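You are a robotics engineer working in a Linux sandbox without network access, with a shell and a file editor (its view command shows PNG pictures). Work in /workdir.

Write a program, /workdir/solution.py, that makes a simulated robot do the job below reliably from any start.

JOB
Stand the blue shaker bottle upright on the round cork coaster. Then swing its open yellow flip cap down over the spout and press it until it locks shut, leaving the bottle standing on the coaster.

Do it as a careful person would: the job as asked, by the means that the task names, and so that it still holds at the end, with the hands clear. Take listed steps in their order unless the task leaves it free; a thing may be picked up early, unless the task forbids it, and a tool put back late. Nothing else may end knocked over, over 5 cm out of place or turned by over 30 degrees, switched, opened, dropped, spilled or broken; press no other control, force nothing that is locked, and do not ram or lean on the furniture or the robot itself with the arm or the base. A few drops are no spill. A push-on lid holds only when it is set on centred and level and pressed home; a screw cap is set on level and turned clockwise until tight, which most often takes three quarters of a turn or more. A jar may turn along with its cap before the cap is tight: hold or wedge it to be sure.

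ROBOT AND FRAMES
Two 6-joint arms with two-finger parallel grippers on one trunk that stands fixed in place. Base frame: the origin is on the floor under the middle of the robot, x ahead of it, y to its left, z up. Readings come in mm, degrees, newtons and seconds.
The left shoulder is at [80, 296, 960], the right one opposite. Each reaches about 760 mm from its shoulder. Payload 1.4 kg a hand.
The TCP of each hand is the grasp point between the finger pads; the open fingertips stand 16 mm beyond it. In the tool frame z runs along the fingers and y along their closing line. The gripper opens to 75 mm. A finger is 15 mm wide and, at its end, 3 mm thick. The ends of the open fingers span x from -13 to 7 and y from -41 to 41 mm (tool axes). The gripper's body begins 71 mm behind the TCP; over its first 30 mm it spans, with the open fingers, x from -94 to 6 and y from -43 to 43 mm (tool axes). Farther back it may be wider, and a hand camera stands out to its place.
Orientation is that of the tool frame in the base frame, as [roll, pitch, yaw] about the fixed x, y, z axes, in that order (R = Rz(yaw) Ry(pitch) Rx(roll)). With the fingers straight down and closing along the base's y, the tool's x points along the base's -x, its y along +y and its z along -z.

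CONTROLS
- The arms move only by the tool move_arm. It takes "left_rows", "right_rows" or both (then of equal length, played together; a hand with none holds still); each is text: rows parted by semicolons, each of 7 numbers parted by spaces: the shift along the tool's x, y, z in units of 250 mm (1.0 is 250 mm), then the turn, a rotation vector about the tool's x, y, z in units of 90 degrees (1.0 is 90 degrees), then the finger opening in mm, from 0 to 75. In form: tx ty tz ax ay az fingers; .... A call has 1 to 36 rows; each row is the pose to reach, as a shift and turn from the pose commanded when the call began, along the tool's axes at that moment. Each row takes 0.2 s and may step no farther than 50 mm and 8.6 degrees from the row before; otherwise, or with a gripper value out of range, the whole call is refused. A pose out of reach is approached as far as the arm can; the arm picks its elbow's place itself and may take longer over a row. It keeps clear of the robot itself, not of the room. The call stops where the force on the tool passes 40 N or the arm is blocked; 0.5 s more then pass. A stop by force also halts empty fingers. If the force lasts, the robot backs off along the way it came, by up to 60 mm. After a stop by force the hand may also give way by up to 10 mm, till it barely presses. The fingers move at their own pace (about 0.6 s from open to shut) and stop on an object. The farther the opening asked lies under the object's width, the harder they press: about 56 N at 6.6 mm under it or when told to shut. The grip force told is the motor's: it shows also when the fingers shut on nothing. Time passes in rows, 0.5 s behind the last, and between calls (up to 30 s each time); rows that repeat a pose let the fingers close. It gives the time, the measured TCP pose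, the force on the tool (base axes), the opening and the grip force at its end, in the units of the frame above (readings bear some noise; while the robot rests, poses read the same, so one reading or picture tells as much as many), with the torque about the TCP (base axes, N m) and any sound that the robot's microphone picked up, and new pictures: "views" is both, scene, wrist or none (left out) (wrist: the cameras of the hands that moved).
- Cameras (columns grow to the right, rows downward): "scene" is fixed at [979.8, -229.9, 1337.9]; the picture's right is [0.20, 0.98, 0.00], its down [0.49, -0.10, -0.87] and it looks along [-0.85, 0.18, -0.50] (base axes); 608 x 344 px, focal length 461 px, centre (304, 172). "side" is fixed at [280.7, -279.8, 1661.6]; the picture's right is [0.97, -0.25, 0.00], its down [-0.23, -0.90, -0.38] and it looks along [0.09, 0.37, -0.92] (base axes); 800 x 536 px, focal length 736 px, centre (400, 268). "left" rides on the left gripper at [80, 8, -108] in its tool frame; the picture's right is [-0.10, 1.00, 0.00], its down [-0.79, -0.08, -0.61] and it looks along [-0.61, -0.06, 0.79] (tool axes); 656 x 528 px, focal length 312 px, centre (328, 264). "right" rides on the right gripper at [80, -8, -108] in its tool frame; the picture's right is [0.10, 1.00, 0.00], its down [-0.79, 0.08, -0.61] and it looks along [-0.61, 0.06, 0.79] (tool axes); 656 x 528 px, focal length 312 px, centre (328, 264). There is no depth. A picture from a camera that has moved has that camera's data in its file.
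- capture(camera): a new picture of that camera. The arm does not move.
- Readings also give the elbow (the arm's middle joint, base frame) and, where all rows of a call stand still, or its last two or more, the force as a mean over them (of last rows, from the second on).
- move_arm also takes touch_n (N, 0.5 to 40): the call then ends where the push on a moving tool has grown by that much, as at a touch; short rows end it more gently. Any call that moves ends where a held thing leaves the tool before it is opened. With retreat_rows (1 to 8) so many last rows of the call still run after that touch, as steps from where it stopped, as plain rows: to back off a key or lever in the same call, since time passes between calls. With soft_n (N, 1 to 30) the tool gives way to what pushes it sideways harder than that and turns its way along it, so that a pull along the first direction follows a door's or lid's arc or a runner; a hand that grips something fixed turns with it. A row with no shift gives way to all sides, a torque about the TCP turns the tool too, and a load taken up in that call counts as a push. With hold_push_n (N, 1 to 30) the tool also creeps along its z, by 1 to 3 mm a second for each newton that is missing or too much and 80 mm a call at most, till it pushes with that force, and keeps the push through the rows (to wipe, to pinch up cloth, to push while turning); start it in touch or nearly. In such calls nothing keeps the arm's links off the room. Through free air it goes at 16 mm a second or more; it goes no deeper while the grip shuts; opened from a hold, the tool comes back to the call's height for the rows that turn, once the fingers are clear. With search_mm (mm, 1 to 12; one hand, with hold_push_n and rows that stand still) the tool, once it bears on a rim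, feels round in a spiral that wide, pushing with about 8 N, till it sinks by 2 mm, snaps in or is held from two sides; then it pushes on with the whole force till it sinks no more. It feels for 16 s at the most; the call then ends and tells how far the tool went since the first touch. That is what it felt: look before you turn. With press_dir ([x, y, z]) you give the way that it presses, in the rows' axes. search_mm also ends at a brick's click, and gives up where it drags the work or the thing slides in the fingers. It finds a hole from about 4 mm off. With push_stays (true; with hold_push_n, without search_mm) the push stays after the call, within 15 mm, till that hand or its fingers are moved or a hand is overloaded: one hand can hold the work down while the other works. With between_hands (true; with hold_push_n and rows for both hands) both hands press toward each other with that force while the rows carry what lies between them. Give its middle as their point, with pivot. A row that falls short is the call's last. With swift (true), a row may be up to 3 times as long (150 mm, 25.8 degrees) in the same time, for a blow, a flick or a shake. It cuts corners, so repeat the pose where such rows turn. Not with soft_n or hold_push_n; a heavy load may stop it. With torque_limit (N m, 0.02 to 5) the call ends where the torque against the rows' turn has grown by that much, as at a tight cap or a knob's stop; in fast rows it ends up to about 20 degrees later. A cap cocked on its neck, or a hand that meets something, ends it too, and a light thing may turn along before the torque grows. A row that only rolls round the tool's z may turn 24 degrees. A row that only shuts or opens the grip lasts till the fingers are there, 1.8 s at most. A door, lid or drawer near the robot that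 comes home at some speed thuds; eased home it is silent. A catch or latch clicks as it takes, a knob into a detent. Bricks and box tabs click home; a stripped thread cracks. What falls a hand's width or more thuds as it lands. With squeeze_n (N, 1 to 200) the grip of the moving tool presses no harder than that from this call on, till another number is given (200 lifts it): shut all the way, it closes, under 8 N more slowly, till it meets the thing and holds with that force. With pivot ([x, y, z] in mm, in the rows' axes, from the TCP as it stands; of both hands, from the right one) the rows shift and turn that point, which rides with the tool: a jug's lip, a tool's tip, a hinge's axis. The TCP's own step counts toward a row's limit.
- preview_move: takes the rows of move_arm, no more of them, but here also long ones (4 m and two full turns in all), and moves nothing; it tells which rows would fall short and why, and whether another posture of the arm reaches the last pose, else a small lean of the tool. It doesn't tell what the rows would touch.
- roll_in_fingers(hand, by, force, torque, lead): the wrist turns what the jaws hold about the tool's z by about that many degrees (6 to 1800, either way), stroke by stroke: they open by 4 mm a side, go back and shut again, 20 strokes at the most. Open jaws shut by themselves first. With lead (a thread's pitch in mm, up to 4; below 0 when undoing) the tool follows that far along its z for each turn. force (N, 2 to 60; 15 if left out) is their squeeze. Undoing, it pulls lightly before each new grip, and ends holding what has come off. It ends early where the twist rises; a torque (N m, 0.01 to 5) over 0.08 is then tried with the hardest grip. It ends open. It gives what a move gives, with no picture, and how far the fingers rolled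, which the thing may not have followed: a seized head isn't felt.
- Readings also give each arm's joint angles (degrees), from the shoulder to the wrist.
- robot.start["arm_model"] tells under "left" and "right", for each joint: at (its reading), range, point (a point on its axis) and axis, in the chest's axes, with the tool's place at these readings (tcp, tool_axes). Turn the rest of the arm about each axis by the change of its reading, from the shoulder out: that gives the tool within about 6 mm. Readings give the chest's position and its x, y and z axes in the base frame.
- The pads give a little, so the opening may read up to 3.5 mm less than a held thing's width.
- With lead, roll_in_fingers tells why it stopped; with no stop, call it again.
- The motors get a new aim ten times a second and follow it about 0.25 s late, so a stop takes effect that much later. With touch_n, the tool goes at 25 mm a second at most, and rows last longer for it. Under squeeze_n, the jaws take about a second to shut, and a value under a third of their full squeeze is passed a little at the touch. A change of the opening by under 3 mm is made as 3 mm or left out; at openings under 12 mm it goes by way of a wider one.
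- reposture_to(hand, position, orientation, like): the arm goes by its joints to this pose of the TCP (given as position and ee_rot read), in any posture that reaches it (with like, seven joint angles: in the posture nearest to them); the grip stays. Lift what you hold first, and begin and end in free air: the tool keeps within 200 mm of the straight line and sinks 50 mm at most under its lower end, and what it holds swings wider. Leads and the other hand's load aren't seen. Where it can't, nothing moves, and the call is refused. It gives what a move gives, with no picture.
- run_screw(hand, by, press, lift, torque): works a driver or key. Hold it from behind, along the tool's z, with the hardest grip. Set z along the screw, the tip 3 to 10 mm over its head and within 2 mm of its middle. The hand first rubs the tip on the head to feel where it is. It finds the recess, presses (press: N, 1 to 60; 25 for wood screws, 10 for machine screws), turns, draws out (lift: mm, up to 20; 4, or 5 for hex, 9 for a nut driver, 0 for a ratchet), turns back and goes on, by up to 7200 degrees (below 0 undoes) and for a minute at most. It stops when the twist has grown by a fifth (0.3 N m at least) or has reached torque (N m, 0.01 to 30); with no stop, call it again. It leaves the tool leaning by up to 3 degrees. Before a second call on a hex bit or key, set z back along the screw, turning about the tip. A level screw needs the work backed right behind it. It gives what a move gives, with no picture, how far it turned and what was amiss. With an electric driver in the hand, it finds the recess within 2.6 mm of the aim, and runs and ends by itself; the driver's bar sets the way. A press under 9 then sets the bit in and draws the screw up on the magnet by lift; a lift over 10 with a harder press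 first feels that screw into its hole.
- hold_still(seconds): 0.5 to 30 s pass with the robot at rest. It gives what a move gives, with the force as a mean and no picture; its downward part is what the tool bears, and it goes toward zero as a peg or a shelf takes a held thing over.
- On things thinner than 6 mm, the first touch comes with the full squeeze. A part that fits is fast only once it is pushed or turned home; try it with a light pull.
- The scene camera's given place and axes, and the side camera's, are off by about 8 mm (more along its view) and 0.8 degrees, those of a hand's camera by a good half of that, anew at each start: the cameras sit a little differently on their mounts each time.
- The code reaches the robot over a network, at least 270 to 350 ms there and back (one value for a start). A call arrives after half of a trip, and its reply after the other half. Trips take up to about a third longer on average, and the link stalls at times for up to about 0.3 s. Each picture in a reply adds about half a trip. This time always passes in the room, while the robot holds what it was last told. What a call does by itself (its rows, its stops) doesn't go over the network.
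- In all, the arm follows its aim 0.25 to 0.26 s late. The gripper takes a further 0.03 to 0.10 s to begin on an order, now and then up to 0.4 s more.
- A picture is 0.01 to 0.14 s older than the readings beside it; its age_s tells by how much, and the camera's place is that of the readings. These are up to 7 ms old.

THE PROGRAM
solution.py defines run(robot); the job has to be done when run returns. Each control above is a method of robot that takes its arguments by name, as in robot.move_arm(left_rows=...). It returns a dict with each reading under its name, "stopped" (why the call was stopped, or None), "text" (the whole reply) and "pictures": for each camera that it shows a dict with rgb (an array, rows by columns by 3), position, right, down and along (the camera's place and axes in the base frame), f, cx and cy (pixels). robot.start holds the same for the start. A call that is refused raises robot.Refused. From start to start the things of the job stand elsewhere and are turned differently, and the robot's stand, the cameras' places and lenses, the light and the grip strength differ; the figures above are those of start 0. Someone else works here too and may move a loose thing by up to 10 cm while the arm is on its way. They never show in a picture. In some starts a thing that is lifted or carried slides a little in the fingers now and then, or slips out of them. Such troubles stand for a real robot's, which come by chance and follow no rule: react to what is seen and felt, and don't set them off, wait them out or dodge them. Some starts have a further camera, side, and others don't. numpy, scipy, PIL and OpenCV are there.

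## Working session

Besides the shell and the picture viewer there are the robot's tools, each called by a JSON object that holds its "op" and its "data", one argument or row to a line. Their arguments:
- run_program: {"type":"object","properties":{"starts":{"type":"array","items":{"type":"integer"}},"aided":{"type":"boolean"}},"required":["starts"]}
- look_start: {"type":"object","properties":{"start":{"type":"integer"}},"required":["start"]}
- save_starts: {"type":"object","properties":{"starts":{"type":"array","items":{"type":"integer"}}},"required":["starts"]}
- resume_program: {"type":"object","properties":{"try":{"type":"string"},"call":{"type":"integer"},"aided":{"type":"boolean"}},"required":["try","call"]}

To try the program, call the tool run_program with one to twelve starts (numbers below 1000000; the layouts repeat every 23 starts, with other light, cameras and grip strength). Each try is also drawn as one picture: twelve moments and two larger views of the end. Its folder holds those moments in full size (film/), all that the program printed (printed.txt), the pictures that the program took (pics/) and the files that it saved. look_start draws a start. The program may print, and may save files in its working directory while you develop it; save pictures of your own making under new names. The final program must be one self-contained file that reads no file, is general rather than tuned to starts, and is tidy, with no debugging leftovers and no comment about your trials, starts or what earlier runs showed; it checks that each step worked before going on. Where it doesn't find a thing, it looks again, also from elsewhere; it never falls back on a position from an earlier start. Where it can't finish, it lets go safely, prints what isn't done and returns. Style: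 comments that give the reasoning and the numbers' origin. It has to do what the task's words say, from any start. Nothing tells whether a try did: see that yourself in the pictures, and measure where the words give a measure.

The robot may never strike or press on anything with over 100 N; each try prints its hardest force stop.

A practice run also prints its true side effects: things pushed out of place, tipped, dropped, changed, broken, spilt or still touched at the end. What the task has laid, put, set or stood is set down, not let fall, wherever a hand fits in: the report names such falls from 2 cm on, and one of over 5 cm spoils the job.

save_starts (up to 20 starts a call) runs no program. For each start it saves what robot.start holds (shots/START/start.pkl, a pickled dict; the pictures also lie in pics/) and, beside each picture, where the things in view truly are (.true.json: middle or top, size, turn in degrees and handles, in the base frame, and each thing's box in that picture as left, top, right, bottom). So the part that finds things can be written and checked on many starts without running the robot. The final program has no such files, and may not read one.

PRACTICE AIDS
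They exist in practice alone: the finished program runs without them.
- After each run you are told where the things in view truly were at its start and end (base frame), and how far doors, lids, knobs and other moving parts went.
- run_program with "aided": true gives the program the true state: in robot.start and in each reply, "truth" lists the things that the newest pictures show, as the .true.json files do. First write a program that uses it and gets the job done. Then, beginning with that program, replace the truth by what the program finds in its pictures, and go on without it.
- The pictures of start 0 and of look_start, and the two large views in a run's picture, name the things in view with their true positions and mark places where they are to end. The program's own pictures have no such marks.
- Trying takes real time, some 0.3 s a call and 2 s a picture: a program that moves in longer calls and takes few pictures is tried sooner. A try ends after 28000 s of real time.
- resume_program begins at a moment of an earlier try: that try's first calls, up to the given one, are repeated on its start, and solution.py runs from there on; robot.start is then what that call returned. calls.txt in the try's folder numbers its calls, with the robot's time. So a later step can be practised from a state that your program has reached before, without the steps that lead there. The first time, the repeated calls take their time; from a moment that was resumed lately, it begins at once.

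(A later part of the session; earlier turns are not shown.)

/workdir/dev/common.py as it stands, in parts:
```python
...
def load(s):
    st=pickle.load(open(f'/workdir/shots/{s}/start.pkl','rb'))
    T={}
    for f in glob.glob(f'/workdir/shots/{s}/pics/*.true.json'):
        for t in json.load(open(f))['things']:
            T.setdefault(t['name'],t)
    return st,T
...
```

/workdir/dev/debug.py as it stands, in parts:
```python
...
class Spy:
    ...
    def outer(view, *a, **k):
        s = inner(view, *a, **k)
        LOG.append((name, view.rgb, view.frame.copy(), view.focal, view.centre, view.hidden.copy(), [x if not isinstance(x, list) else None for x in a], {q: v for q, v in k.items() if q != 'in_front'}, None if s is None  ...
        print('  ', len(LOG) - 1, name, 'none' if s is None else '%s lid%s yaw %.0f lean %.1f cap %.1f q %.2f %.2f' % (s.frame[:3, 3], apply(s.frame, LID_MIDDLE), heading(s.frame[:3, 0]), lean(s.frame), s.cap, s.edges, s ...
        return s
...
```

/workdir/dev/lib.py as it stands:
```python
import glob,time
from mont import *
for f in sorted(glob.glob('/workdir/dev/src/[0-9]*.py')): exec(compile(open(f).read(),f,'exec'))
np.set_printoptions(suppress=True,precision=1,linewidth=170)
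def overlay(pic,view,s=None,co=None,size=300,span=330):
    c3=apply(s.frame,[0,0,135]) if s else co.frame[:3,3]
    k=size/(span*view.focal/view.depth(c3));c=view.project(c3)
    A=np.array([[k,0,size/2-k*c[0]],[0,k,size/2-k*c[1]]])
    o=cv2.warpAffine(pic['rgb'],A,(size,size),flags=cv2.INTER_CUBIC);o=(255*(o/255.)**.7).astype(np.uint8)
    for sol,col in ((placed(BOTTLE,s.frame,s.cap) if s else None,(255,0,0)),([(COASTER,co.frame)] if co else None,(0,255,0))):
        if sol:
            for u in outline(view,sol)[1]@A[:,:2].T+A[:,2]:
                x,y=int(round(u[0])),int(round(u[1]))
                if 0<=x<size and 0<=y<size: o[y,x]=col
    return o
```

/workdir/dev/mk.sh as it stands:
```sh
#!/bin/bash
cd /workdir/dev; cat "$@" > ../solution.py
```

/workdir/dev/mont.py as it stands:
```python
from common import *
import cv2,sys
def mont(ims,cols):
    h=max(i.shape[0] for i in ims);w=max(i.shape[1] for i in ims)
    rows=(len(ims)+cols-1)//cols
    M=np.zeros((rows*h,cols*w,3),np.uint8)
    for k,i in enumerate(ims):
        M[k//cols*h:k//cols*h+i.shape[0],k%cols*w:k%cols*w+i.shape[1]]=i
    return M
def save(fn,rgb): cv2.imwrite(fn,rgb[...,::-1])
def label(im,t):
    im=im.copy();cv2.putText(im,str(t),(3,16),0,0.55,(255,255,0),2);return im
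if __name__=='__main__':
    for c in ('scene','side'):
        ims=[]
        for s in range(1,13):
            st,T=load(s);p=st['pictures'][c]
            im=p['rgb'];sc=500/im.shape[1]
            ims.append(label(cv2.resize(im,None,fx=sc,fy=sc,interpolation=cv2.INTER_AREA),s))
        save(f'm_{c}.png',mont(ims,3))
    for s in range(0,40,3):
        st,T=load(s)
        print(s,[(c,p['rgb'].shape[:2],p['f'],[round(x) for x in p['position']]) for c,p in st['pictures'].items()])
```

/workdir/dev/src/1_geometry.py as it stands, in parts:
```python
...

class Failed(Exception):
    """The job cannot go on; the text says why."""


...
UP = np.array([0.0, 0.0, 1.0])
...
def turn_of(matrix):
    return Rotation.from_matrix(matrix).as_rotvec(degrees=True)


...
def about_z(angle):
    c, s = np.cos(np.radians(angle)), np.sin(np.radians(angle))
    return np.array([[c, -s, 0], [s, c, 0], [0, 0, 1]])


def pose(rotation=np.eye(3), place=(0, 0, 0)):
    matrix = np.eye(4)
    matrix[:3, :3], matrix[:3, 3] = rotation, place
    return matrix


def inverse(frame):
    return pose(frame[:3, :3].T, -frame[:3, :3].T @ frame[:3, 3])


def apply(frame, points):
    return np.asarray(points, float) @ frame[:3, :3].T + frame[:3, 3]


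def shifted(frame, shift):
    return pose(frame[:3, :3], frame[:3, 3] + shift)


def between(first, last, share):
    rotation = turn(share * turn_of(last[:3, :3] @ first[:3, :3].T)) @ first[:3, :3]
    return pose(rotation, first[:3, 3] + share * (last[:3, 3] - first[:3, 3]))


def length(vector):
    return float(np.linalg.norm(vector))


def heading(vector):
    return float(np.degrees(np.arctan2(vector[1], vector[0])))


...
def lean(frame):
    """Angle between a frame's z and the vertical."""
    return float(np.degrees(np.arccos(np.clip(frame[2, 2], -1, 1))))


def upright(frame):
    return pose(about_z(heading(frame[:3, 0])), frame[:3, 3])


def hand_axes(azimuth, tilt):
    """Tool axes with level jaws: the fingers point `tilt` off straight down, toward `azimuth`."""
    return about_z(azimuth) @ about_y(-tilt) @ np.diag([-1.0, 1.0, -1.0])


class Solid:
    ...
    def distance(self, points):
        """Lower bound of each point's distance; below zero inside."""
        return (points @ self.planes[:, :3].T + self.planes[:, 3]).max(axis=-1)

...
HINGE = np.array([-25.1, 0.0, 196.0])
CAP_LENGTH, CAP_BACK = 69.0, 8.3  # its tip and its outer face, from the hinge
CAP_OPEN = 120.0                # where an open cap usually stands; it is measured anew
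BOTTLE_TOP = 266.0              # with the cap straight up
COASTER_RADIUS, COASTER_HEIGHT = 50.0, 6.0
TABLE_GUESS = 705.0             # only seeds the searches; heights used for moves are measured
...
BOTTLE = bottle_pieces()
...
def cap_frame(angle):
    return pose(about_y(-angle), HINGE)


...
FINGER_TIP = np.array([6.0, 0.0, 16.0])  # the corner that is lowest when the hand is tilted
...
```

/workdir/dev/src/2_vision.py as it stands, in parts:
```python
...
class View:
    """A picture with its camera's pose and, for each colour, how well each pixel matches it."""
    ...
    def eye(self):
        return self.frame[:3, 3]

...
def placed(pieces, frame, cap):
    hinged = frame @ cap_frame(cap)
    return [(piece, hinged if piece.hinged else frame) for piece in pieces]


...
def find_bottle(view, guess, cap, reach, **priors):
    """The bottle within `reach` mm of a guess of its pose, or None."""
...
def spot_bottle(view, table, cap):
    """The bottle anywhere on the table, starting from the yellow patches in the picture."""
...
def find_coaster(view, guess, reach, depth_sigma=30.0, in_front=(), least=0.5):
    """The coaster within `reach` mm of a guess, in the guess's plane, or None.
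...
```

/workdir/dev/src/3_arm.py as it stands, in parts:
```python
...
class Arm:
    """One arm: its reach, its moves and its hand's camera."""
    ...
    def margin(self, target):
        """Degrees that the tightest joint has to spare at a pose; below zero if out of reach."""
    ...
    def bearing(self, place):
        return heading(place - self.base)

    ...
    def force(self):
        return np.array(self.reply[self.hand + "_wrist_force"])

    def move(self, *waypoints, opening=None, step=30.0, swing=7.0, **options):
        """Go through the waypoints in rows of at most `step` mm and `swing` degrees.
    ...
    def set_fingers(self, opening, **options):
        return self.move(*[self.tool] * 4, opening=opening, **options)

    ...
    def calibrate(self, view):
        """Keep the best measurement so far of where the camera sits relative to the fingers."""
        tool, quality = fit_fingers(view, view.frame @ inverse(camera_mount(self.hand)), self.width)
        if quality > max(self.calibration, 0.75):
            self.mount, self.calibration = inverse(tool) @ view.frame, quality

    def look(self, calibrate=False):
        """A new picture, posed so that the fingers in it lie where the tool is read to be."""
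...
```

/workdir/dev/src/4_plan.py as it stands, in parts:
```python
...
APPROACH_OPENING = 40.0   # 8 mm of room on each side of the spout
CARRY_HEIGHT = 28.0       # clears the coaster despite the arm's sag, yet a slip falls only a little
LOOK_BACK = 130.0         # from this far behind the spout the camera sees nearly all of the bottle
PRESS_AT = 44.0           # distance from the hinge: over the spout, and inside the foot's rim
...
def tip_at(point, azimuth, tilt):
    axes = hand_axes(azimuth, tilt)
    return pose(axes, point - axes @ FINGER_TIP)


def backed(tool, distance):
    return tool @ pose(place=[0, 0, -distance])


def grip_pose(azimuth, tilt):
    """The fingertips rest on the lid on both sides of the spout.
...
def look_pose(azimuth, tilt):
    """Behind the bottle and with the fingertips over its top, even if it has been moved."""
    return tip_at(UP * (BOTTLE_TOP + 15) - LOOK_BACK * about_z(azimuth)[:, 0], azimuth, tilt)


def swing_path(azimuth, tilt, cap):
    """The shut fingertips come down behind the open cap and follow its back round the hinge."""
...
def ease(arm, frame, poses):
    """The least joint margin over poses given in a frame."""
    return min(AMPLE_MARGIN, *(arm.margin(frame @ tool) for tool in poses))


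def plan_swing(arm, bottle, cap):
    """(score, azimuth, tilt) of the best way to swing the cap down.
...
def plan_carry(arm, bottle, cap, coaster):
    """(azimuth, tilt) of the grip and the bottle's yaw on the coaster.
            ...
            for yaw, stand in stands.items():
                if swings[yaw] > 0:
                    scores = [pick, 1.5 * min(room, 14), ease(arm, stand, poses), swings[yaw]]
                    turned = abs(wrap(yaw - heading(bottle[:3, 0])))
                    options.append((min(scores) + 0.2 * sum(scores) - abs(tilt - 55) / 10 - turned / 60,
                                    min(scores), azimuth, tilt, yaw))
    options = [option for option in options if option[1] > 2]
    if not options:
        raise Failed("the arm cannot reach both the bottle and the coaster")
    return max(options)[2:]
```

{"op": "run_program", "data": {
  "starts": [0],
  "aided": true
}}

```text
start 0: the program ran to its end; ended at 64 s after 33 calls; force stops 0; side effects: blue shaker/cap is still touched; picture: runs/007_start0/film.png
truly, at the start (base frame, mm): shaker bottle middle [491.0, -150.0, 789.0], turned -46.0 degrees; coaster middle [313.0, -25.0, 708.0], turned -3.0 degrees; flip cap middle [525.0, -117.0, 930.0], turned to 120.0 degrees (shut 0.0, open 140.0); shaker lid middle [491.0, -150.0, 881.0], turned -46.0 degrees; carry loop middle [523.0, -118.0, 907.0], turned to 80.0 degrees (shut 0.0, open 95.0); pothos in a red pot middle [476.0, 460.0, 884.0], turned -45.0 degrees; plant saucer middle [484.0, 470.0, 714.0], turned -45.0 degrees; second walnut drawer middle [540.0, -142.0, 622.0], slid to 0.0 (shut 0.0, open 270.0); mug middle [735.0, 71.0, 752.0], turned -85.0 degrees
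truly, at the end (base frame, mm): shaker bottle middle [321.0, -13.0, 795.0], turned 65.0 degrees; coaster middle [314.0, -24.0, 708.0], turned -3.0 degrees; flip cap middle [274.0, 6.0, 935.0], turned to 120.8 degrees (shut 0.0, open 140.0); shaker lid middle [319.0, -14.0, 887.0], turned 65.0 degrees; carry loop middle [277.0, 5.0, 912.0], turned to 80.3 degrees (shut 0.0, open 95.0); pothos in a red pot middle [476.0, 460.0, 884.0], turned -45.0 degrees; second walnut drawer middle [540.0, -142.0, 622.0], slid to 0.0 (shut 0.0, open 270.0); plant saucer middle [484.0, 470.0, 714.0], turned -45.0 degrees; mug middle [735.0, 71.0, 752.0], turned -85.0 degrees
truly, parts that move: flip cap turns from 0 (shut) to 140 (open) degrees: 120 at the start, 120 to 120.8 on the way, 120.8 at the end; carry loop turns from 0 (shut) to 95 (open) degrees: 80 at the start, 80 to 80.3 on the way, 80.3 at the end; second walnut drawer slides from 0 (shut) to 270 (open) mm: 0 at the start, 0 to 0 on the way, 0 at the end
p 122.9 q 0.64 0.89
in hand [-0.8  2.3  1.9] [0.1 0.1 0.1]
#16 t34 r p[ 466.9 -163.5  913.2] F[ 0.  -0.5 -3.1] w22.2    B[479, -155, 791] tilt3 yaw-46 L[484, -152, 883] cap120.3 C[313, -25, 708]
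   26 find_bottle [ 473.9 -161.   707.3] lid[ 484.3 -152.9  876.8] yaw -138 lean 4.5 cap 122.0 q 0.67 0.90
in hand [-0.9  2.1  1.8] [0.4 0.5 1.4]
#18 t37 r p[ 467.4 -163.9  925.7] F[ 0.2  0.  -4.7] w22.2    B[480, -155, 804] tilt3 yaw-46 L[484, -152, 896] cap120.4 C[313, -25, 708]
   29 find_bottle [ 474.1 -161.1  719.7] lid[ 485.  -153.3  889.2] yaw -139 lean 4.5 cap 123.1 q 0.66 0.90
in hand [-0.9  2.3  1.9] [0.1 0.1 0.2]
#20 t46 r p[335.5 -44.7 928.9] F[-4.3 -2.4 -2. ] w22.2    B[317, -28, 810] tilt2 yaw60 L[315, -30, 902] cap120.5 C[313, -25, 708]
#21 t47 r p[332.4 -41.  929.5] F[-3.6 -1.6 -1.6] w22.2    B[314, -27, 811] tilt2 yaw62 L[312, -29, 903] cap120.5 C[313, -25, 708]
   33 find_bottle [319.4 -25.6 724.5] lid[315.3 -26.2 894.5] yaw -29 lean 1.4 cap 120.6 q 0.62 0.88
in hand [-0.8  1.8  1.7] [0.3 0.3 2.4]
   35 find_bottle [313.1 -25.9 725.1] lid[312.1 -29.8 895. ] yaw -29 lean 1.3 cap 121.7 q 0.75 0.79
   36 find_coaster [306.7 -23.2 697.4] lid[306.7 -23.2 867.4] yaw 0 lean 0.0 cap 0.0 q 0.73 1.00
   38 find_bottle none
   39 find_coaster none
   41 find_bottle [330.6 -23.  715.1] lid[318.5 -33.8 884.3] yaw -27 lean 5.5 cap 120.6 q 0.98 0.81
   42 find_coaster [327.5 -16.4 699.5] lid[327.5 -16.4 869.5] yaw 0 lean 0.0 cap 0.0 q 0.68 0.98
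#26 t54 r p[333.6 -40.3 927.5] F[ 0.1 -0.8  0.2] w22.2    B[315, -26, 809] tilt2 yaw62 L[313, -28, 901] cap120.6 C[313, -25, 708]
#27 t55 r p[334.4 -40.4 922.2] F[ 0.  -0.1  1.7] w22.2    B[315, -26, 804] tilt2 yaw62 L[314, -28, 895] cap120.7 C[313, -25, 708]
#28 t57 r p[334.  -41.1 915. ] F[-0.1 -0.5 -1. ] w22.2    B[314, -26, 797] tilt2 yaw62 L[313, -28, 889] cap120.7 C[313, -25, 708]
#29 t58 r p[335.4 -39.1 914.3] F[0.3 0.2 2.9] w22.2    B[317, -22, 796] tilt3 yaw63 L[315, -26, 888] cap120.7 C[313, -25, 708]
#30 t60 r p[337.1 -35.6 914.2] F[-1.  -1.1  4.5] w22.2    B[320, -18, 796] tilt3 yaw63 L[317, -22, 888] cap120.7 C[313, -25, 708]
#31 t61 r p[337.9 -32.3 913.6] F[-1.  -0.7  5.6] w22.2    B[320, -16, 796] tilt2 yaw64 L[317, -19, 888] cap120.7 C[314, -24, 708]
#32 t62 r p[339.  -29.5 913. ] F[-0.5 -1.   6.5] w22.2    B[320, -15, 796] tilt2 yaw65 L[318, -16, 887] cap120.8 C[314, -24, 708]
#33 t64 r p[340.5 -26.9 912.6] F[-1.3  0.3  7.8] w22.2    B[321, -13, 795] tilt1 yaw65 L[319, -14, 887] cap120.8 C[314, -24, 708]
```

```bash
cd /workdir/dev; export OMP_NUM_THREADS=1; head -32 ../runs/007_start0/printed.txt; python sl.py 007
```

```text
   0 find_bottle [ 488.4 -153.8  711.8] lid[ 489.9 -153.3  881.8] yaw -136 lean 0.5 cap 122.4 q 0.76 0.96
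   1 find_coaster [312.2 -25.  699.4] lid[312.2 -25.  869.4] yaw 0 lean 0.0 cap 0.0 q 1.00 1.00
110 55 330
#1 t8 l p[ 258.4  325.3 1048.1] F[ 2.2 -1.2  2.3] w75.0    B[491, -150, 789] tilt0 yaw-46 L[491, -150, 881] cap120 C[313, -25, 708]
#2 t12 r p[ 362.9  -92.5 1002.5] F[ 0.  -0.9  0.8] w75.0    B[491, -150, 789] tilt0 yaw-46 L[491, -150, 881] cap120 C[313, -25, 708]
   5 find_bottle [ 489.5 -157.   706.6] lid[ 493.1 -151.8  876.5] yaw -138 lean 2.1 cap 119.6 q 0.73 0.92
#4 t16 r p[ 436.9 -141.1  953.1] F[-2.  -0.3  2.2] w40.0    B[491, -150, 789] tilt0 yaw-46 L[491, -150, 881] cap120 C[313, -25, 708]
   8 find_bottle [ 488.4 -158.   704.4] lid[ 492.3 -153.7  874.3] yaw -137 lean 1.9 cap 119.4 q 0.70 0.94
err [-3.3 -1.7  6.6]
#6 t20 r p[ 471.8 -165.7  920.7] F[-0.9  0.6  2.1] w40.0    B[491, -150, 789] tilt0 yaw-46 L[491, -150, 881] cap120 C[313, -25, 708]
   11 find_bottle [ 487.6 -156.5  703.2] lid[ 492.5 -153.   873. ] yaw -138 lean 2.0 cap 122.0 q 0.72 0.90
err [1.6 1.8 0.1]
#8 t22 r p[ 469.5 -165.   916.4] F[-3.3 -2.  -0.8] w40.0    B[491, -150, 789] tilt0 yaw-46 L[491, -150, 881] cap120 C[313, -25, 708]
   14 find_bottle [ 487.1 -155.2  703.4] lid[ 491.9 -151.9  873.3] yaw -138 lean 2.0 cap 122.2 q 0.68 0.91
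err [ 3.2  0.8 -4.7]
#10 t25 r p[ 473. -161.  910.] F[ 0.2 -0.1  1.3] w40.0    B[491, -150, 789] tilt0 yaw-46 L[491, -150, 881] cap120 C[313, -25, 708]
   17 find_bottle [ 488.  -153.4  703.8] lid[ 491.4 -150.1  873.8] yaw -137 lean 1.6 cap 121.1 q 0.68 0.90
err [-1.6  1.6  2.7]
#12 t28 r p[ 473.1 -161.1  909.1] F[-0.6  0.3  1.5] w22.2    B[491, -149, 789] tilt0 yaw-46 L[491, -149, 881] cap120.2 C[313, -25, 708]
   20 find_bottle [ 486.8 -153.6  703.5] lid[ 492.1 -149.7  873.4] yaw -139 lean 2.2 cap 122.9 q 0.66 0.89
err [-0.8  2.2  2. ]
#14 t31 r p[ 471.1 -161.7  910.3] F[-0.6 -1.8 -2.1] w22.2    B[488, -151, 790] tilt1 yaw-46 L[489, -150, 881] cap120.3 C[313, -25, 708]
   23 find_bottle [ 482.8 -155.8  704.6] lid[ 489.7 -150.5  874.4] yaw -139 lean 2.9 cap 122.9 q 0.64 0.89
in hand [-0.8  2.3  1.9] [0.1 0.1 0.1]
#16 t34 r p[ 466.9 -163.5  913.2] F[ 0.  -0.5 -3.1] w22.2    B[479, -155, 791] tilt3 yaw-46 L[484, -152, 883] cap120.3 C[313, -25, 708]
   26 find_bottle [ 473.9 -161.   707.3] lid[ 484.3 -152.9  876.8] yaw -138 lean 4.5 cap 122.0 q 0.67 0.90
in hand [-0.9  2.1  1.8] [0.4 0.5 1.4]
#18 t37 r p[ 467.4 -163.9  925.7] F[ 0.2  0.  -4.7] w22.2    B[480, -155, 804] tilt3 yaw-46 L[484, -152, 896] cap120.4 C[313, -25, 708]
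   29 find_bottle [ 474.1 -161.1  719.7] lid[ 485.  -153.3  889.2] yaw -139 lean 4.5 cap 123.1 q 0.66 0.90
in hand [-0.9  2.3  1.9] [0.1 0.1 0.2]
#20 t46 r p[335.5 -44.7 928.9] F[-4.3 -2.4 -2. ] w22.2    B[317, -28, 810] tilt2 yaw60 L[315, -30, 902] cap120.5 C[313, -25, 708]
#21 t47 r p[332.4 -41.  929.5] F[-3.6 -1.6 -1.6] w22.2    B[314, -27, 811] tilt2 yaw62 L[312, -29, 903] cap120.5 C[313, -25, 708]
```

View /workdir/dev/m.png

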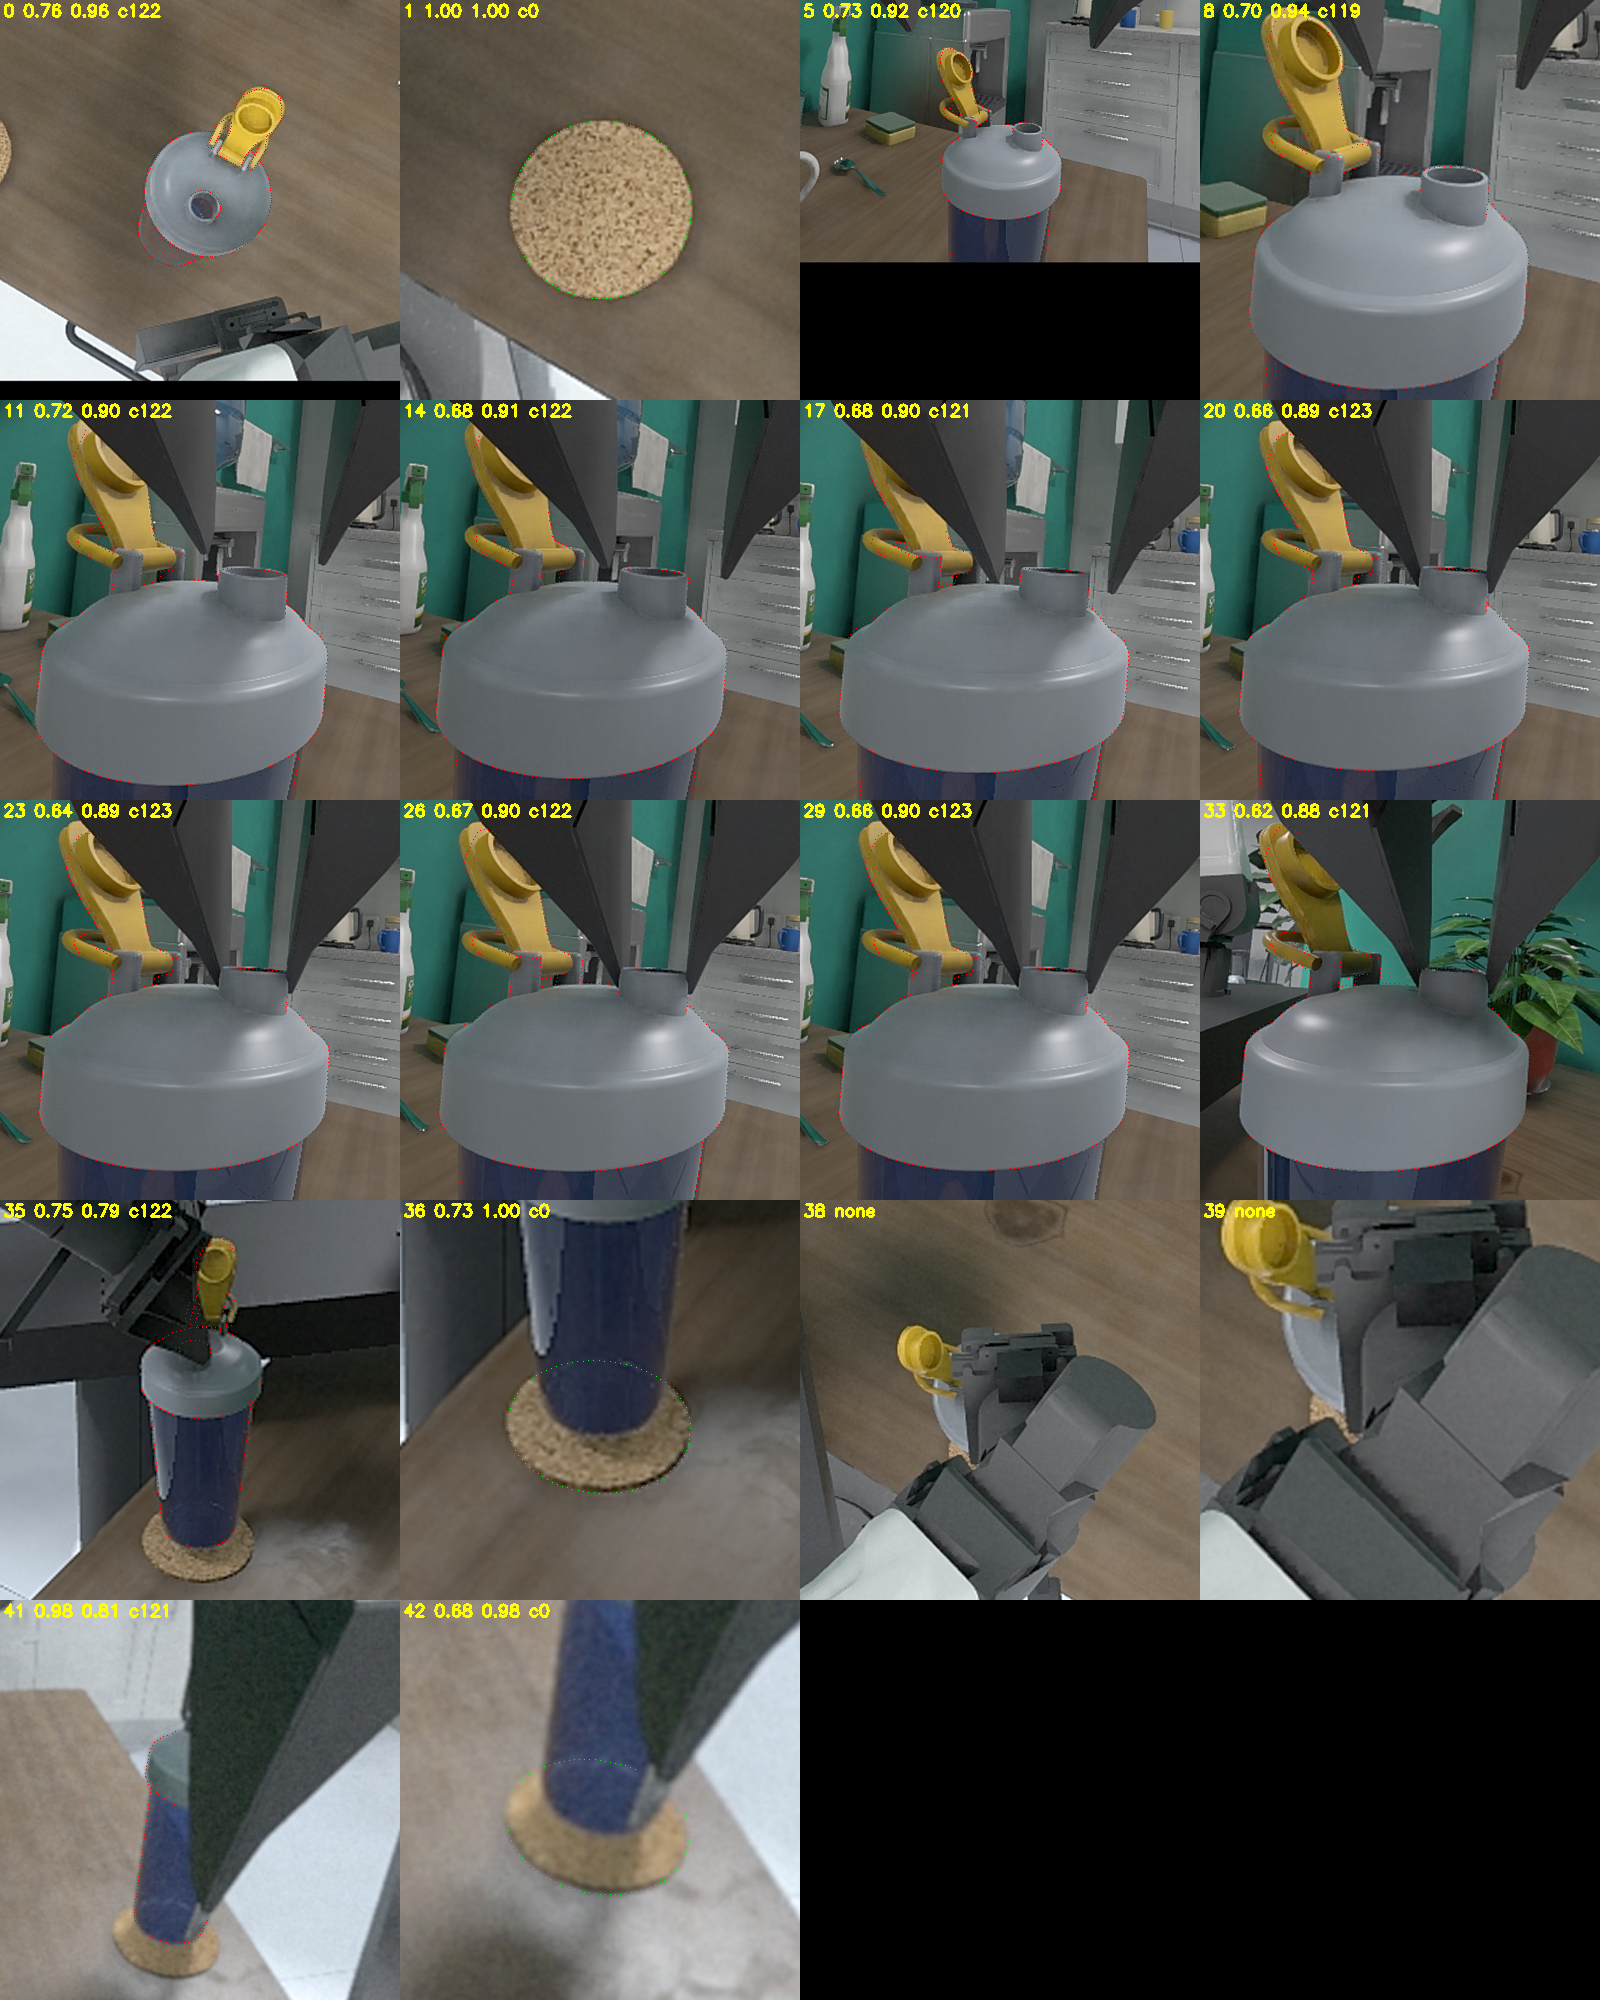

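```bash
cd /workdir/dev; export OMP_NUM_THREADS=1
python - <<'E'
p='src/1_geometry.py';s=open(p).read()
s=s.replace('''class Failed(Exception):
    """The job cannot go on; the text says why."""
''','''class Mishap(Exception):
    """A step did not work; the text says why. The job backs off, looks and tries again."""
''')
open(p,'w').write(s)
p='src/4_plan.py';s=open(p).read()
s=s.replace("raise Failed(","raise Mishap(")
s=s.replace("CARRY_HEIGHT = 28.0 ","CARRY_HEIGHT = 22.0 ")
s+='''

def press_pose(azimuth, tilt, cap):
    return tip_at(apply(cap_frame(cap), [PRESS_AT, 0, CAP_BACK]), azimuth, tilt)


def plan_press(arm, bottle):
    """(azimuth, tilt) for the press: as steep as the reach allows, since the wrist is soft."""
    azimuth = arm.bearing(bottle[:3, 3]) - heading(bottle[:3, 0])
    for tilt in range(10, 70, 5):
        contact = press_pose(azimuth, tilt, 0)
        if ease(arm, bottle, [shifted(contact, UP * 45), shifted(contact, -UP * 20)]) > 10:
            return azimuth, tilt
    raise Mishap("the cap is out of reach")


def watch_pose(place, target):
    """A hand at `place` whose camera has the target in the clear, beyond the fingertips.

    The free part of the picture is centred 14 degrees off the fingers' direction.
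    """
    tool = pose(place=place)
    for _ in range(4):
        sight = target - apply(tool, [80, 0, -108])
        tool = pose(hand_axes(heading(sight), np.degrees(np.arccos(-sight[2] / length(sight))) - 14), place)
    return tool
'''
open(p,'w').write(s)
E
cat > src/5_job.py <<'E'


# ------------------------------------------------------------------- the job

WORK_MIDDLE = np.array([500.0, 0.0, TABLE_GUESS])
WATCH_PLACE = np.array([220.0, 360.0, 1060.0])  # over the left shoulder's corner, out of the way
SAFE_HEIGHT = BOTTLE_TOP + 30
ON_COASTER = 13.0   # the foot may be 17 mm off centre and still stand wholly on the cork
WELL_CENTRED = 6.0  # aimed at before letting go


def fuse(measures):
    """Mean of (place, sight line) pairs; a camera is far surer across its sight line than along it."""
    weights = [np.eye(3) - 0.9 * np.outer(line, line) / (line @ line) for _, line in measures]
    return np.linalg.solve(sum(weights), sum(w @ place for w, (place, _) in zip(weights, measures)))


class Job:
    """What is known of the things, and the steps that work on them."""

    def __init__(self, robot):
        self.robot = robot
        self.arm, self.watcher = Arm(robot, "right"), Arm(robot, "left")
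        self.fixed = [name for name in ("scene", "side") if name in robot.start["pictures"]]
        self.bottle, self.cap = None, CAP_OPEN
        self.coaster = None  # middle of its underside
        self.offset = None   # level vector from the bottle's foot to the coaster's middle
        self.locked = False

    # -------------------------------------------------------------- looking

    def overviews(self):
        for name in self.fixed:
            yield View(self.robot.capture(camera=name)["pictures"][name])
        yield self.watcher.look()

    def survey(self):
        """Find both things afresh."""
        bottles, coasters, offsets = [], [], []
        for view in self.overviews():
            bottle = None
            if self.bottle is not None:
                bottle = find_bottle(view, upright(self.bottle), self.cap, 45, tilt_sigma=2, yaw_sigma=8)
            bottle = bottle or spot_bottle(view, TABLE_GUESS, self.cap)
            if bottle:
                bottles.append((bottle, view))
            coaster = find_coaster(view, pose(place=WORK_MIDDLE), 450, 10,
                                   placed(BOTTLE, bottle.frame, bottle.cap) if bottle else (), least=0.4)
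            if coaster:
                coasters.append((coaster.frame[:3, 3], coaster.frame[:3, 3] - view.eye))
            if bottle and coaster:
                offsets.append(self.offset_in(view, bottle, coaster.frame[:3, 3], COASTER_HEIGHT, 1))
        if not bottles or not coasters:
            raise Mishap("the bottle or the coaster is not to be seen")
        best = max((bottle for bottle, _ in bottles), key=merit)
        foot = fuse([(bottle.frame[:3, 3], bottle.frame[:3, 3] - view.eye) for bottle, view in bottles])
        self.bottle, self.cap = pose(upright(best.frame)[:3, :3], foot), best.cap
        self.coaster = fuse(coasters)
        offsets = [offset for offset in offsets if offset]
        self.offset = (fuse(offsets) if offsets else self.coaster - foot) * [1, 1, 0]
        print("survey", foot, self.coaster, self.offset, [o[0] for o in offsets])

    def offset_in(self, view, bottle, coaster, height, sigma):
        """(vector from the foot to the coaster, sight line) in one view, or None.

        The foot's height over the table, known to `sigma`, settles the coaster's distance.
        """
        foot, line = bottle.frame[:3, 3], coaster - view.eye
        guess = view.eye + line * (foot[2] - height - view.eye[2]) / line[2]
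        found = find_coaster(view, pose(place=guess), 140, sigma,
                             placed(BOTTLE, bottle.frame, bottle.cap), least=0.35)
        return found and (found.frame[:3, 3] - foot, foot - view.eye)

    def offset_while_held(self, height, sigma):
        offsets = []
        for view in self.overviews():
            bottle = find_bottle(view, self.bottle, self.cap, 50, yaw_sigma=6)
            offsets.append(bottle and self.offset_in(view, bottle, self.coaster, height, sigma))
        offsets = [offset for offset in offsets if offset]
        print("offsets", [o[0] for o in offsets])
        return fuse(offsets) if offsets else None

    def sight(self, reach=20.0, **priors):
        """Refit the bottle in the working hand's camera; returns how far it was from the guess."""
        view = self.arm.look()
        found = (find_bottle(view, self.bottle, self.cap, reach, yaw_sigma=5, **priors)
                 or find_bottle(view, self.bottle, self.cap, 130, **priors))
        if not found:
            raise Mishap("the bottle is not where it was")
        moved = length(apply(found.frame, HINGE) - apply(self.bottle, HINGE))
        self.bottle, self.cap = found.frame, found.cap
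        return moved

    def confirm(self):
        if self.sight() > 15:
            raise Mishap("the bottle has moved")

    # --------------------------------------------------------------- moving

    def go(self, *tools, **options):
        """Move through poses given in the bottle's frame."""
        stopped = self.arm.move(*[self.bottle @ tool for tool in tools], **options)
        if stopped:
            raise Mishap(f"the arm was stopped: {stopped}")

    def tip_error(self, tool):
        """From the fingertips to where a pose would have them, in the bottle's frame."""
        return apply(tool, FINGER_TIP) - apply(inverse(self.bottle) @ self.arm.tool, FINGER_TIP)

    def prepare(self):
        for arm in (self.arm, self.watcher):
            arm.calibrate(View(self.robot.start["pictures"][arm.hand]))
        self.watcher.move(shifted(self.watcher.tool, [-50, 20, 120]), watch_pose(WATCH_PLACE, WORK_MIDDLE + UP * 130))
        self.arm.move(shifted(self.arm.tool, [-50, -20, 120]))

    # ------------------------------------------------------ onto the coaster

    def move_bottle(self):
        self.watcher.move(watch_pose(WATCH_PLACE, self.coaster + UP * 130))
        azimuth, tilt, _ = plan_carry(self.arm, self.bottle, self.cap, self.coaster)
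        self.go(look_pose(azimuth, tilt), opening=75.0)
        self.sight(60)
        azimuth, tilt, yaw = plan_carry(self.arm, self.bottle, self.cap, self.coaster)
        print("plan", azimuth, tilt, yaw)
        self.grasp(azimuth, tilt)
        self.carry(yaw)
        self.set_down()
        self.release(azimuth, tilt)

    def grasp(self, azimuth, tilt):
        grip = grip_pose(azimuth, tilt)
        self.go(look_pose(azimuth, tilt), shifted(backed(grip, 55), UP * 15), opening=APPROACH_OPENING,
                step=15, swing=4)
        self.confirm()
        hover = shifted(grip, UP * 16)
        for _ in range(4):
            self.go(hover, step=8, swing=2)
            self.confirm()
            print("hover", self.tip_error(hover))
            if length(self.tip_error(hover)[:2]) < 3.5:
                break
        for _ in range(5):
            self.go(shifted(grip, -UP * 3), step=3, swing=1)
            self.confirm()
            error = self.tip_error(grip) @ about_z(azimuth)
            print("down", error)
            if error[2] > -2.0 and abs(error[0]) < 2.5 and abs(error[1]) < 4:
                break
        self.arm.set_fingers(0)
        self.confirm()
        print("gripped", self.tip_error(grip) @ about_z(azimuth))
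        self.in_hand = inverse(self.arm.tool) @ self.bottle
        self.check_hold()

    def check_hold(self):
        if not 19 < self.arm.width < 26:
            raise Mishap("the spout is not in the fingers")

    def lead(self, *frames, **options):
        """Move the held bottle through poses."""
        stopped = self.arm.move(*[frame @ inverse(self.in_hand) for frame in frames], **options)
        self.bottle = self.arm.tool @ self.in_hand
        if stopped:
            raise Mishap(f"the arm was stopped: {stopped}")
        self.check_hold()

    def lift(self, height):
        """The arm sags under the load, so the rest is asked for until the bottle is up."""
        target = shifted(self.bottle, UP * height)
        for _ in range(5):
            self.lead(target, step=5, swing=1.5)
            if self.bottle[2, 3] > target[2, 3] - 4:
                break
        return target

    def carry(self, yaw):
        first = self.lift(CARRY_HEIGHT)
        self.confirm()
        last = pose(about_z(yaw), [*self.coaster[:2], first[2, 3]])
        stages = int(length(last[:3, 3] - first[:3, 3]) / 70) + 1
        for stage in range(1, stages + 1):
            self.lead(between(first, last, stage / stages), step=8, swing=3)
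        self.lead(last, step=4, swing=1)
        self.confirm()
        self.in_hand = inverse(self.arm.tool) @ self.bottle

    def lower(self):
        """Lower until the bottle stands: the tool then no longer follows."""
        target, lost = upright(self.bottle), 0.0
        for _ in range(20):
            before = self.bottle[2, 3]
            target[2, 3] = before - 5
            self.lead(target, step=2.5, swing=1)
            missing = self.bottle[2, 3] - target[2, 3]
            lost = lost + missing if missing > 2.5 else 0.0
            if lost > 12:
                return
        raise Mishap("the bottle does not come to stand")

    def set_down(self):
        offset = self.offset_while_held(CARRY_HEIGHT, 6)
        if offset is not None:
            self.lead(shifted(upright(self.bottle), offset * [1, 1, 0]), step=5, swing=1)
        self.lower()
        for _ in range(3):
            offset = self.offset_while_held(COASTER_HEIGHT, 1)
            if offset is None or length(offset[:2]) < WELL_CENTRED:
                break
            self.lead(shifted(upright(self.lift(14)), offset * [1, 1, 0]), step=4, swing=1)
            self.lower()

    def release(self, azimuth, tilt):
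        self.lead(shifted(self.bottle, UP * 6), step=3)
        self.arm.set_fingers(APPROACH_OPENING)
        grip = grip_pose(azimuth, tilt)
        self.go(shifted(grip, UP * 22), step=5)
        self.go(shifted(backed(grip, 55), UP * 22), look_pose(azimuth, tilt), step=15, swing=4)

    # -------------------------------------------------------------- the cap

    def swing_cap(self):
        _, azimuth, tilt = plan_swing(self.arm, self.bottle, self.cap)
        print("swing", azimuth, tilt)
        self.go(look_pose(azimuth, tilt), opening=0.0)
        self.sight(60)
        path = swing_path(azimuth, tilt, self.cap)
        self.go(path[0], step=12, swing=3)
        self.confirm()
        self.go(path[1], step=8)
        self.go(path[1], step=8)
        self.confirm()
        for k in range(2, len(path), 2):
            self.go(*path[k:k + 2], step=4)
            print("swing err", self.tip_error(path[k:k + 2][-1]))
        self.arm.look()
        self.go(shifted(path[-1], UP * 40), step=8)
        self.cap = 8.0
        self.confirm_cap()

    def confirm_cap(self):
        self.sight(cap_sigma=20)

    def press_cap(self):
        azimuth, tilt = plan_press(self.arm, self.bottle)
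        print("press", azimuth, tilt)
        contact = press_pose(azimuth, tilt, self.cap)
        self.go(shifted(contact, UP * 40), step=10, swing=4)
        self.confirm()
        self.go(shifted(contact, UP * 10), step=5)
        self.confirm()
        target = self.bottle @ contact
        for _ in range(30):
            target[2, 3] = self.arm.tool[2, 3] - 5
            stopped = self.arm.move(target, step=2.5, swing=1)
            print("press err", self.tip_error(contact), turn_of(self.arm.tool[:3, :3] @ target[:3, :3].T))
            if stopped or "click" in self.arm.reply["text"] or self.arm.force[2] > 32:
                break
        self.confirm_cap()
        for _ in range(30):
            target[2, 3] = self.arm.tool[2, 3] + 8
            self.arm.move(target, step=2.5, swing=1)
            if self.tip_error(contact)[2] < -10:
                break
        self.go(shifted(contact, UP * 40), step=10)
        self.confirm_cap()


def run(robot):
    job = Job(robot)
    job.prepare()
    job.survey()
    job.move_bottle()
    job.survey()
    job.swing_cap()
    job.press_cap()
    job.survey()
E
./mk.sh src/[1-5]*.py debug.py
cat > t8.py <<'E'
from lib import *
class R: pass
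for s in range(23):
    st,T=load(s);r=R();r.start=st;a=Arm(r,'left');b=Arm(r,'right')
    C=np.array([*T['coaster']['centre'][:2],705.]);W=watch_pose(WATCH_PLACE,C+UP*130);M=watch_pose(WATCH_PLACE,WORK_MIDDLE+UP*130)
    P=shifted(a.tool,[-50,20,120])
    print(s,C,'%.0f %.0f'%(heading(W[:3,2]),180-lean(W)),'%.0f'%a.margin(W),'%.0f'%min(a.margin(between(P,M,k/10)) for k in range(11)),'%.0f'%b.margin(shifted(b.tool,[-50,-20,120])),plan_press(b,pose(place=C+UP*6))[1])
E
python t8.py
```

```text
0 [313. -25. 705.] -77 53 -33 -24 6 10
1 [355. -51. 705.] -72 55 -33 -24 6 10
2 [371. 120. 705.] -58 46 -20 -24 5 30
3 [400.  54. 705.] -60 51 -25 -25 5 25
4 [412. 101. 705.] -54 49 -20 -25 5 35
5 [450. 165. 705.] -41 47 -10 -24 6 50
6 [434. 113. 705.] -49 49 -17 -24 6 40
7 [379. -37. 705.] -68 54 -31 -25 5 15
8 [568.  39. 705.] -43 56 -19 -24 6 50
9 [502. -33. 705.] -54 57 -27 -24 6 30
10 [369.  79. 705.] -62 48 -24 -24 5 25
11 [482.   6. 705.] -54 55 -25 -24 6 30
12 [330. 159. 705.] -62 41 -19 -24 6 35
13 [460. -88. 705.] -62 57 -31 -25 5 20
14 [507.  35. 705.] -49 55 -21 -24 6 40
15 [407.  88. 705.] -56 49 -22 -25 6 30
16 [412. -45. 705.] -65 55 -31 -25 5 15
17 [363.  84. 705.] -63 48 -24 -24 5 25
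18 [474.  66. 705.] -49 53 -20 -25 5 40
19 [403. -38. 705.] -65 55 -31 -25 6 15
20 [361. -54. 705.] -71 55 -33 -24 6 10
21 [366. 206. 705.] -48 39 -10 -24 6 45
22 [456. 169. 705.] -39 47 -9 -24 6 50
```

```bash
cd /workdir/dev; export OMP_NUM_THREADS=1
cat > t8.py <<'E'
from lib import *
class R: pass
st,T=load(0);r=R();r.start=st;a=Arm(r,'left');print(a.base,a.limits,a.links,a.wrist)
Cs=[np.array([*load(s)[1]['coaster']['centre'][:2],705.]) for s in range(23)]
for z in (1000,1060,1120,1180):
  print('z',z)
  for y in (220,260,300,340,380,420):
    print(y,' '.join('%4.0f'%min(a.margin(watch_pose(np.array([x,y,z]),C+UP*130)) for C in Cs) for x in (200,240,280,320,360,400)))
for s in range(23):
    t=load(s)[1].get('pothos in a red pot');print(s,t and (t['centre'],t['size'],t['yaw']),load(s)[0]['left_position'],load(s)[0]['right_position'],Cs[s][:2])
E
python t8.py
```

```text
[ 60.1 299.9 960.1] [[ -88.  118.]
 [   2.  175.]
 [ -88.   88.]
 [   2.  178.]
 [-118.  118.]] [264.  252.2  74. ] [ -44.    -0.  -166.3]
z 1000
220   11   14   13    5  -10  -36
260   -9   -1   -1   -6  -14  -26
300  -19  -14  -12  -15  -22  -32
340  -30  -25  -23  -23  -29  -39
380  -37  -34  -31  -31  -36  -47
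420  -42  -39  -37  -37  -44  -54
z 1060
220    8    6    2   -5  -15  -32
260  -12   -8   -9  -14  -22  -34
300  -26  -21  -20  -23  -29  -41
340  -33  -29  -28  -31  -37  -50
380  -37  -35  -35  -38  -45  -57
420  -41  -40  -42  -46  -55  -54
z 1120
220   -5   -8  -14  -24  -30  -40
260  -19  -18  -20  -26  -36  -41
300  -34  -30  -30  -34  -43  -45
340  -42  -39  -38  -42  -54  -53
380  -47  -45  -46  -51  -56  -65
420  -52  -51  -54  -63  -50  -81
z 1180
220  -25  -30  -31  -54  -57  -86
260  -31  -32  -37  -42  -55  -84
300  -44  -43  -46  -48  -59  -88
340  -54  -53  -57  -49  -66  -95
380  -61  -61  -63  -51  -77 -105
420  -68  -71  -57  -66  -91 -118
0 ([476.0, 460.0, 884.0], [391.0, 365.0, 343.0], -45.0) [389.8, 223.8, 886.4] [397.5, -302.7, 884.5] [313. -25.]
1 ([547.0, 389.0, 884.0], [391.0, 365.0, 343.0], -45.0) [307.7, 298.4, 885.1] [399.1, -300.3, 884.7] [355. -51.]
2 ([512.0, 425.0, 884.0], [391.0, 365.0, 343.0], -45.0) [302.6, 301.4, 884.5] [397.0, -300.1, 884.4] [371. 120.]
3 ([476.0, 460.0, 884.0], [391.0, 365.0, 343.0], -45.0) [388.3, 221.4, 885.7] [396.4, -302.9, 884.2] [400.  54.]
4 ([547.0, 389.0, 884.0], [391.0, 365.0, 343.0], -45.0) [306.4, 300.6, 885.0] [397.4, -303.0, 884.4] [412. 101.]
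5 ([547.0, 460.0, 884.0], [391.0, 365.0, 343.0], -45.0) [306.3, 302.6, 884.7] [397.7, -299.2, 884.3] [450. 165.]
6 ([476.0, 460.0, 884.0], [391.0, 365.0, 343.0], -45.0) [386.6, 224.3, 888.0] [397.9, -299.3, 884.6] [434. 113.]
7 ([476.0, 460.0, 884.0], [391.0, 365.0, 343.0], -45.0) [388.6, 221.8, 885.2] [397.0, -299.6, 884.5] [379. -37.]
8 ([547.0, 389.0, 884.0], [391.0, 365.0, 343.0], -45.0) [304.7, 298.1, 886.7] [397.8, -300.7, 884.8] [568.  39.]
9 ([547.0, 389.0, 884.0], [391.0, 365.0, 343.0], -45.0) [308.3, 300.1, 884.6] [398.5, -299.9, 883.9] [502. -33.]
10 ([547.0, 389.0, 884.0], [391.0, 365.0, 343.0], -45.0) [305.9, 300.9, 884.2] [393.7, -300.4, 884.1] [369.  79.]
11 ([547.0, 389.0, 884.0], [391.0, 365.0, 343.0], -45.0) [307.0, 298.3, 884.6] [399.4, -300.6, 885.1] [482.   6.]
12 ([476.0, 460.0, 884.0], [391.0, 365.0, 343.0], -45.0) [386.2, 221.9, 888.4] [397.2, -300.0, 884.7] [330. 159.]
13 ([582.0, 425.0, 884.0], [391.0, 365.0, 343.0], -45.0) [306.7, 299.4, 884.7] [396.4, -299.8, 884.1] [460. -88.]
14 ([547.0, 460.0, 884.0], [391.0, 365.0, 343.0], -45.0) [305.0, 300.0, 884.7] [398.3, -303.1, 884.5] [507.  35.]
15 ([547.0, 389.0, 884.0], [391.0, 365.0, 343.0], -45.0) [305.9, 300.4, 884.9] [397.4, -296.8, 882.7] [407.  88.]
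16 ([512.0, 425.0, 884.0], [391.0, 365.0, 343.0], -45.0) [301.9, 299.7, 887.9] [397.0, -301.0, 884.5] [412. -45.]
17 ([512.0, 425.0, 884.0], [391.0, 365.0, 343.0], -45.0) [304.8, 299.9, 883.7] [397.1, -300.8, 884.4] [363.  84.]
18 ([512.0, 425.0, 884.0], [391.0, 365.0, 343.0], -45.0) [306.2, 302.6, 885.0] [397.0, -302.9, 884.4] [474.  66.]
19 ([512.0, 425.0, 884.0], [391.0, 365.0, 343.0], -45.0) [302.4, 302.7, 888.5] [396.8, -302.0, 884.4] [403. -38.]
20 ([547.0, 389.0, 884.0], [391.0, 365.0, 343.0], -45.0) [305.8, 300.2, 885.4] [399.0, -299.2, 884.5] [361. -54.]
21 ([476.0, 460.0, 884.0], [391.0, 365.0, 343.0], -45.0) [387.3, 222.4, 885.7] [399.5, -299.2, 884.4] [366. 206.]
22 ([547.0, 460.0, 884.0], [391.0, 365.0, 343.0], -45.0) [307.3, 300.4, 885.0] [398.9, -299.4, 884.5] [456. 169.]
```

```bash
cd /workdir/dev; export OMP_NUM_THREADS=1
cat > t8.py <<'E'
from lib import *
class R: pass
st,T=load(0);r=R();r.start=st;a=Arm(r,'left');b=Arm(r,'right')
for z in (960,1000,1040,1080):
  print('z',z)
  for tilt in (0,15,30,45):
    print(tilt,' '.join('%4.0f'%a.margin(pose(hand_axes(0,tilt),a.base*[1,1,0]+[x,0,z])) for x in (160,200,240,280,320,360,400,450,500,550)))
E
python t8.py; python -c "
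import json;print(open('/workdir/runs/007_start0/calls.txt').read()[:600])"
```

```text
z 960
0   15   17   17   16   13    9    2  -40  -85 -131
15   23   28   30   31   31   29   26   19  -29  -74
30   31   38   44   47   49   49   49   45   34    5
45   24   28   31   35   41   48   56   68   60   43
z 1000
0    6    8    8    7    4   -1  -11  -59 -103 -147
15   15   19   21   22   22   20   17    7  -49  -92
30   24   30   35   38   40   40   39   36   23  -32
45   29   38   40   44   50   56   62   61   52   34
z 1040
0   -3   -1   -1   -3   -6  -13  -40  -81 -123 -166
15    7   10   12   13   13   10    6  -31  -71 -113
30   16   22   26   29   31   31   30   26    5  -54
45   26   34   40   46   49   52   53   52   42   22
z 1080
0  -12  -11  -11  -13  -19  -35  -65 -104 -145 -186
15   -2    1    3    4    2   -1  -11  -57  -95 -135
30    9   14   18   20   22   22   20   14  -39  -77
45   20   27   33   37   41   43   44   43   30    3
1 7.8 s move_arm
2 11.5 s move_arm
3 11.8 s capture
4 16.3 s move_arm
5 16.7 s capture
6 19.8 s move_arm
7 20.1 s capture
8 22.2 s move_arm
9 22.6 s capture
10 25.2 s move_arm
11 25.6 s capture
12 28.2 s move_arm
13 28.5 s capture
14 31.1 s move_arm
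15 31.4 s capture
16 34.0 s move_arm
17 34.3 s capture
18 36.9 s move_arm
19 37.2 s capture
20 45.8 s move_arm
21 47.2 s move_arm
22 47.5 s capture
23 48.7 s capture
24 49.9 s capture
25 51.0 s capture
26 53.6 s move_arm
27 55.1 s move_arm
28 56.6 s move_arm
29 58.0 s move_arm
30 59.5 s move_arm
31 61.0 s move_arm
32 62.4 s move_arm
33 63.9 s move_
```

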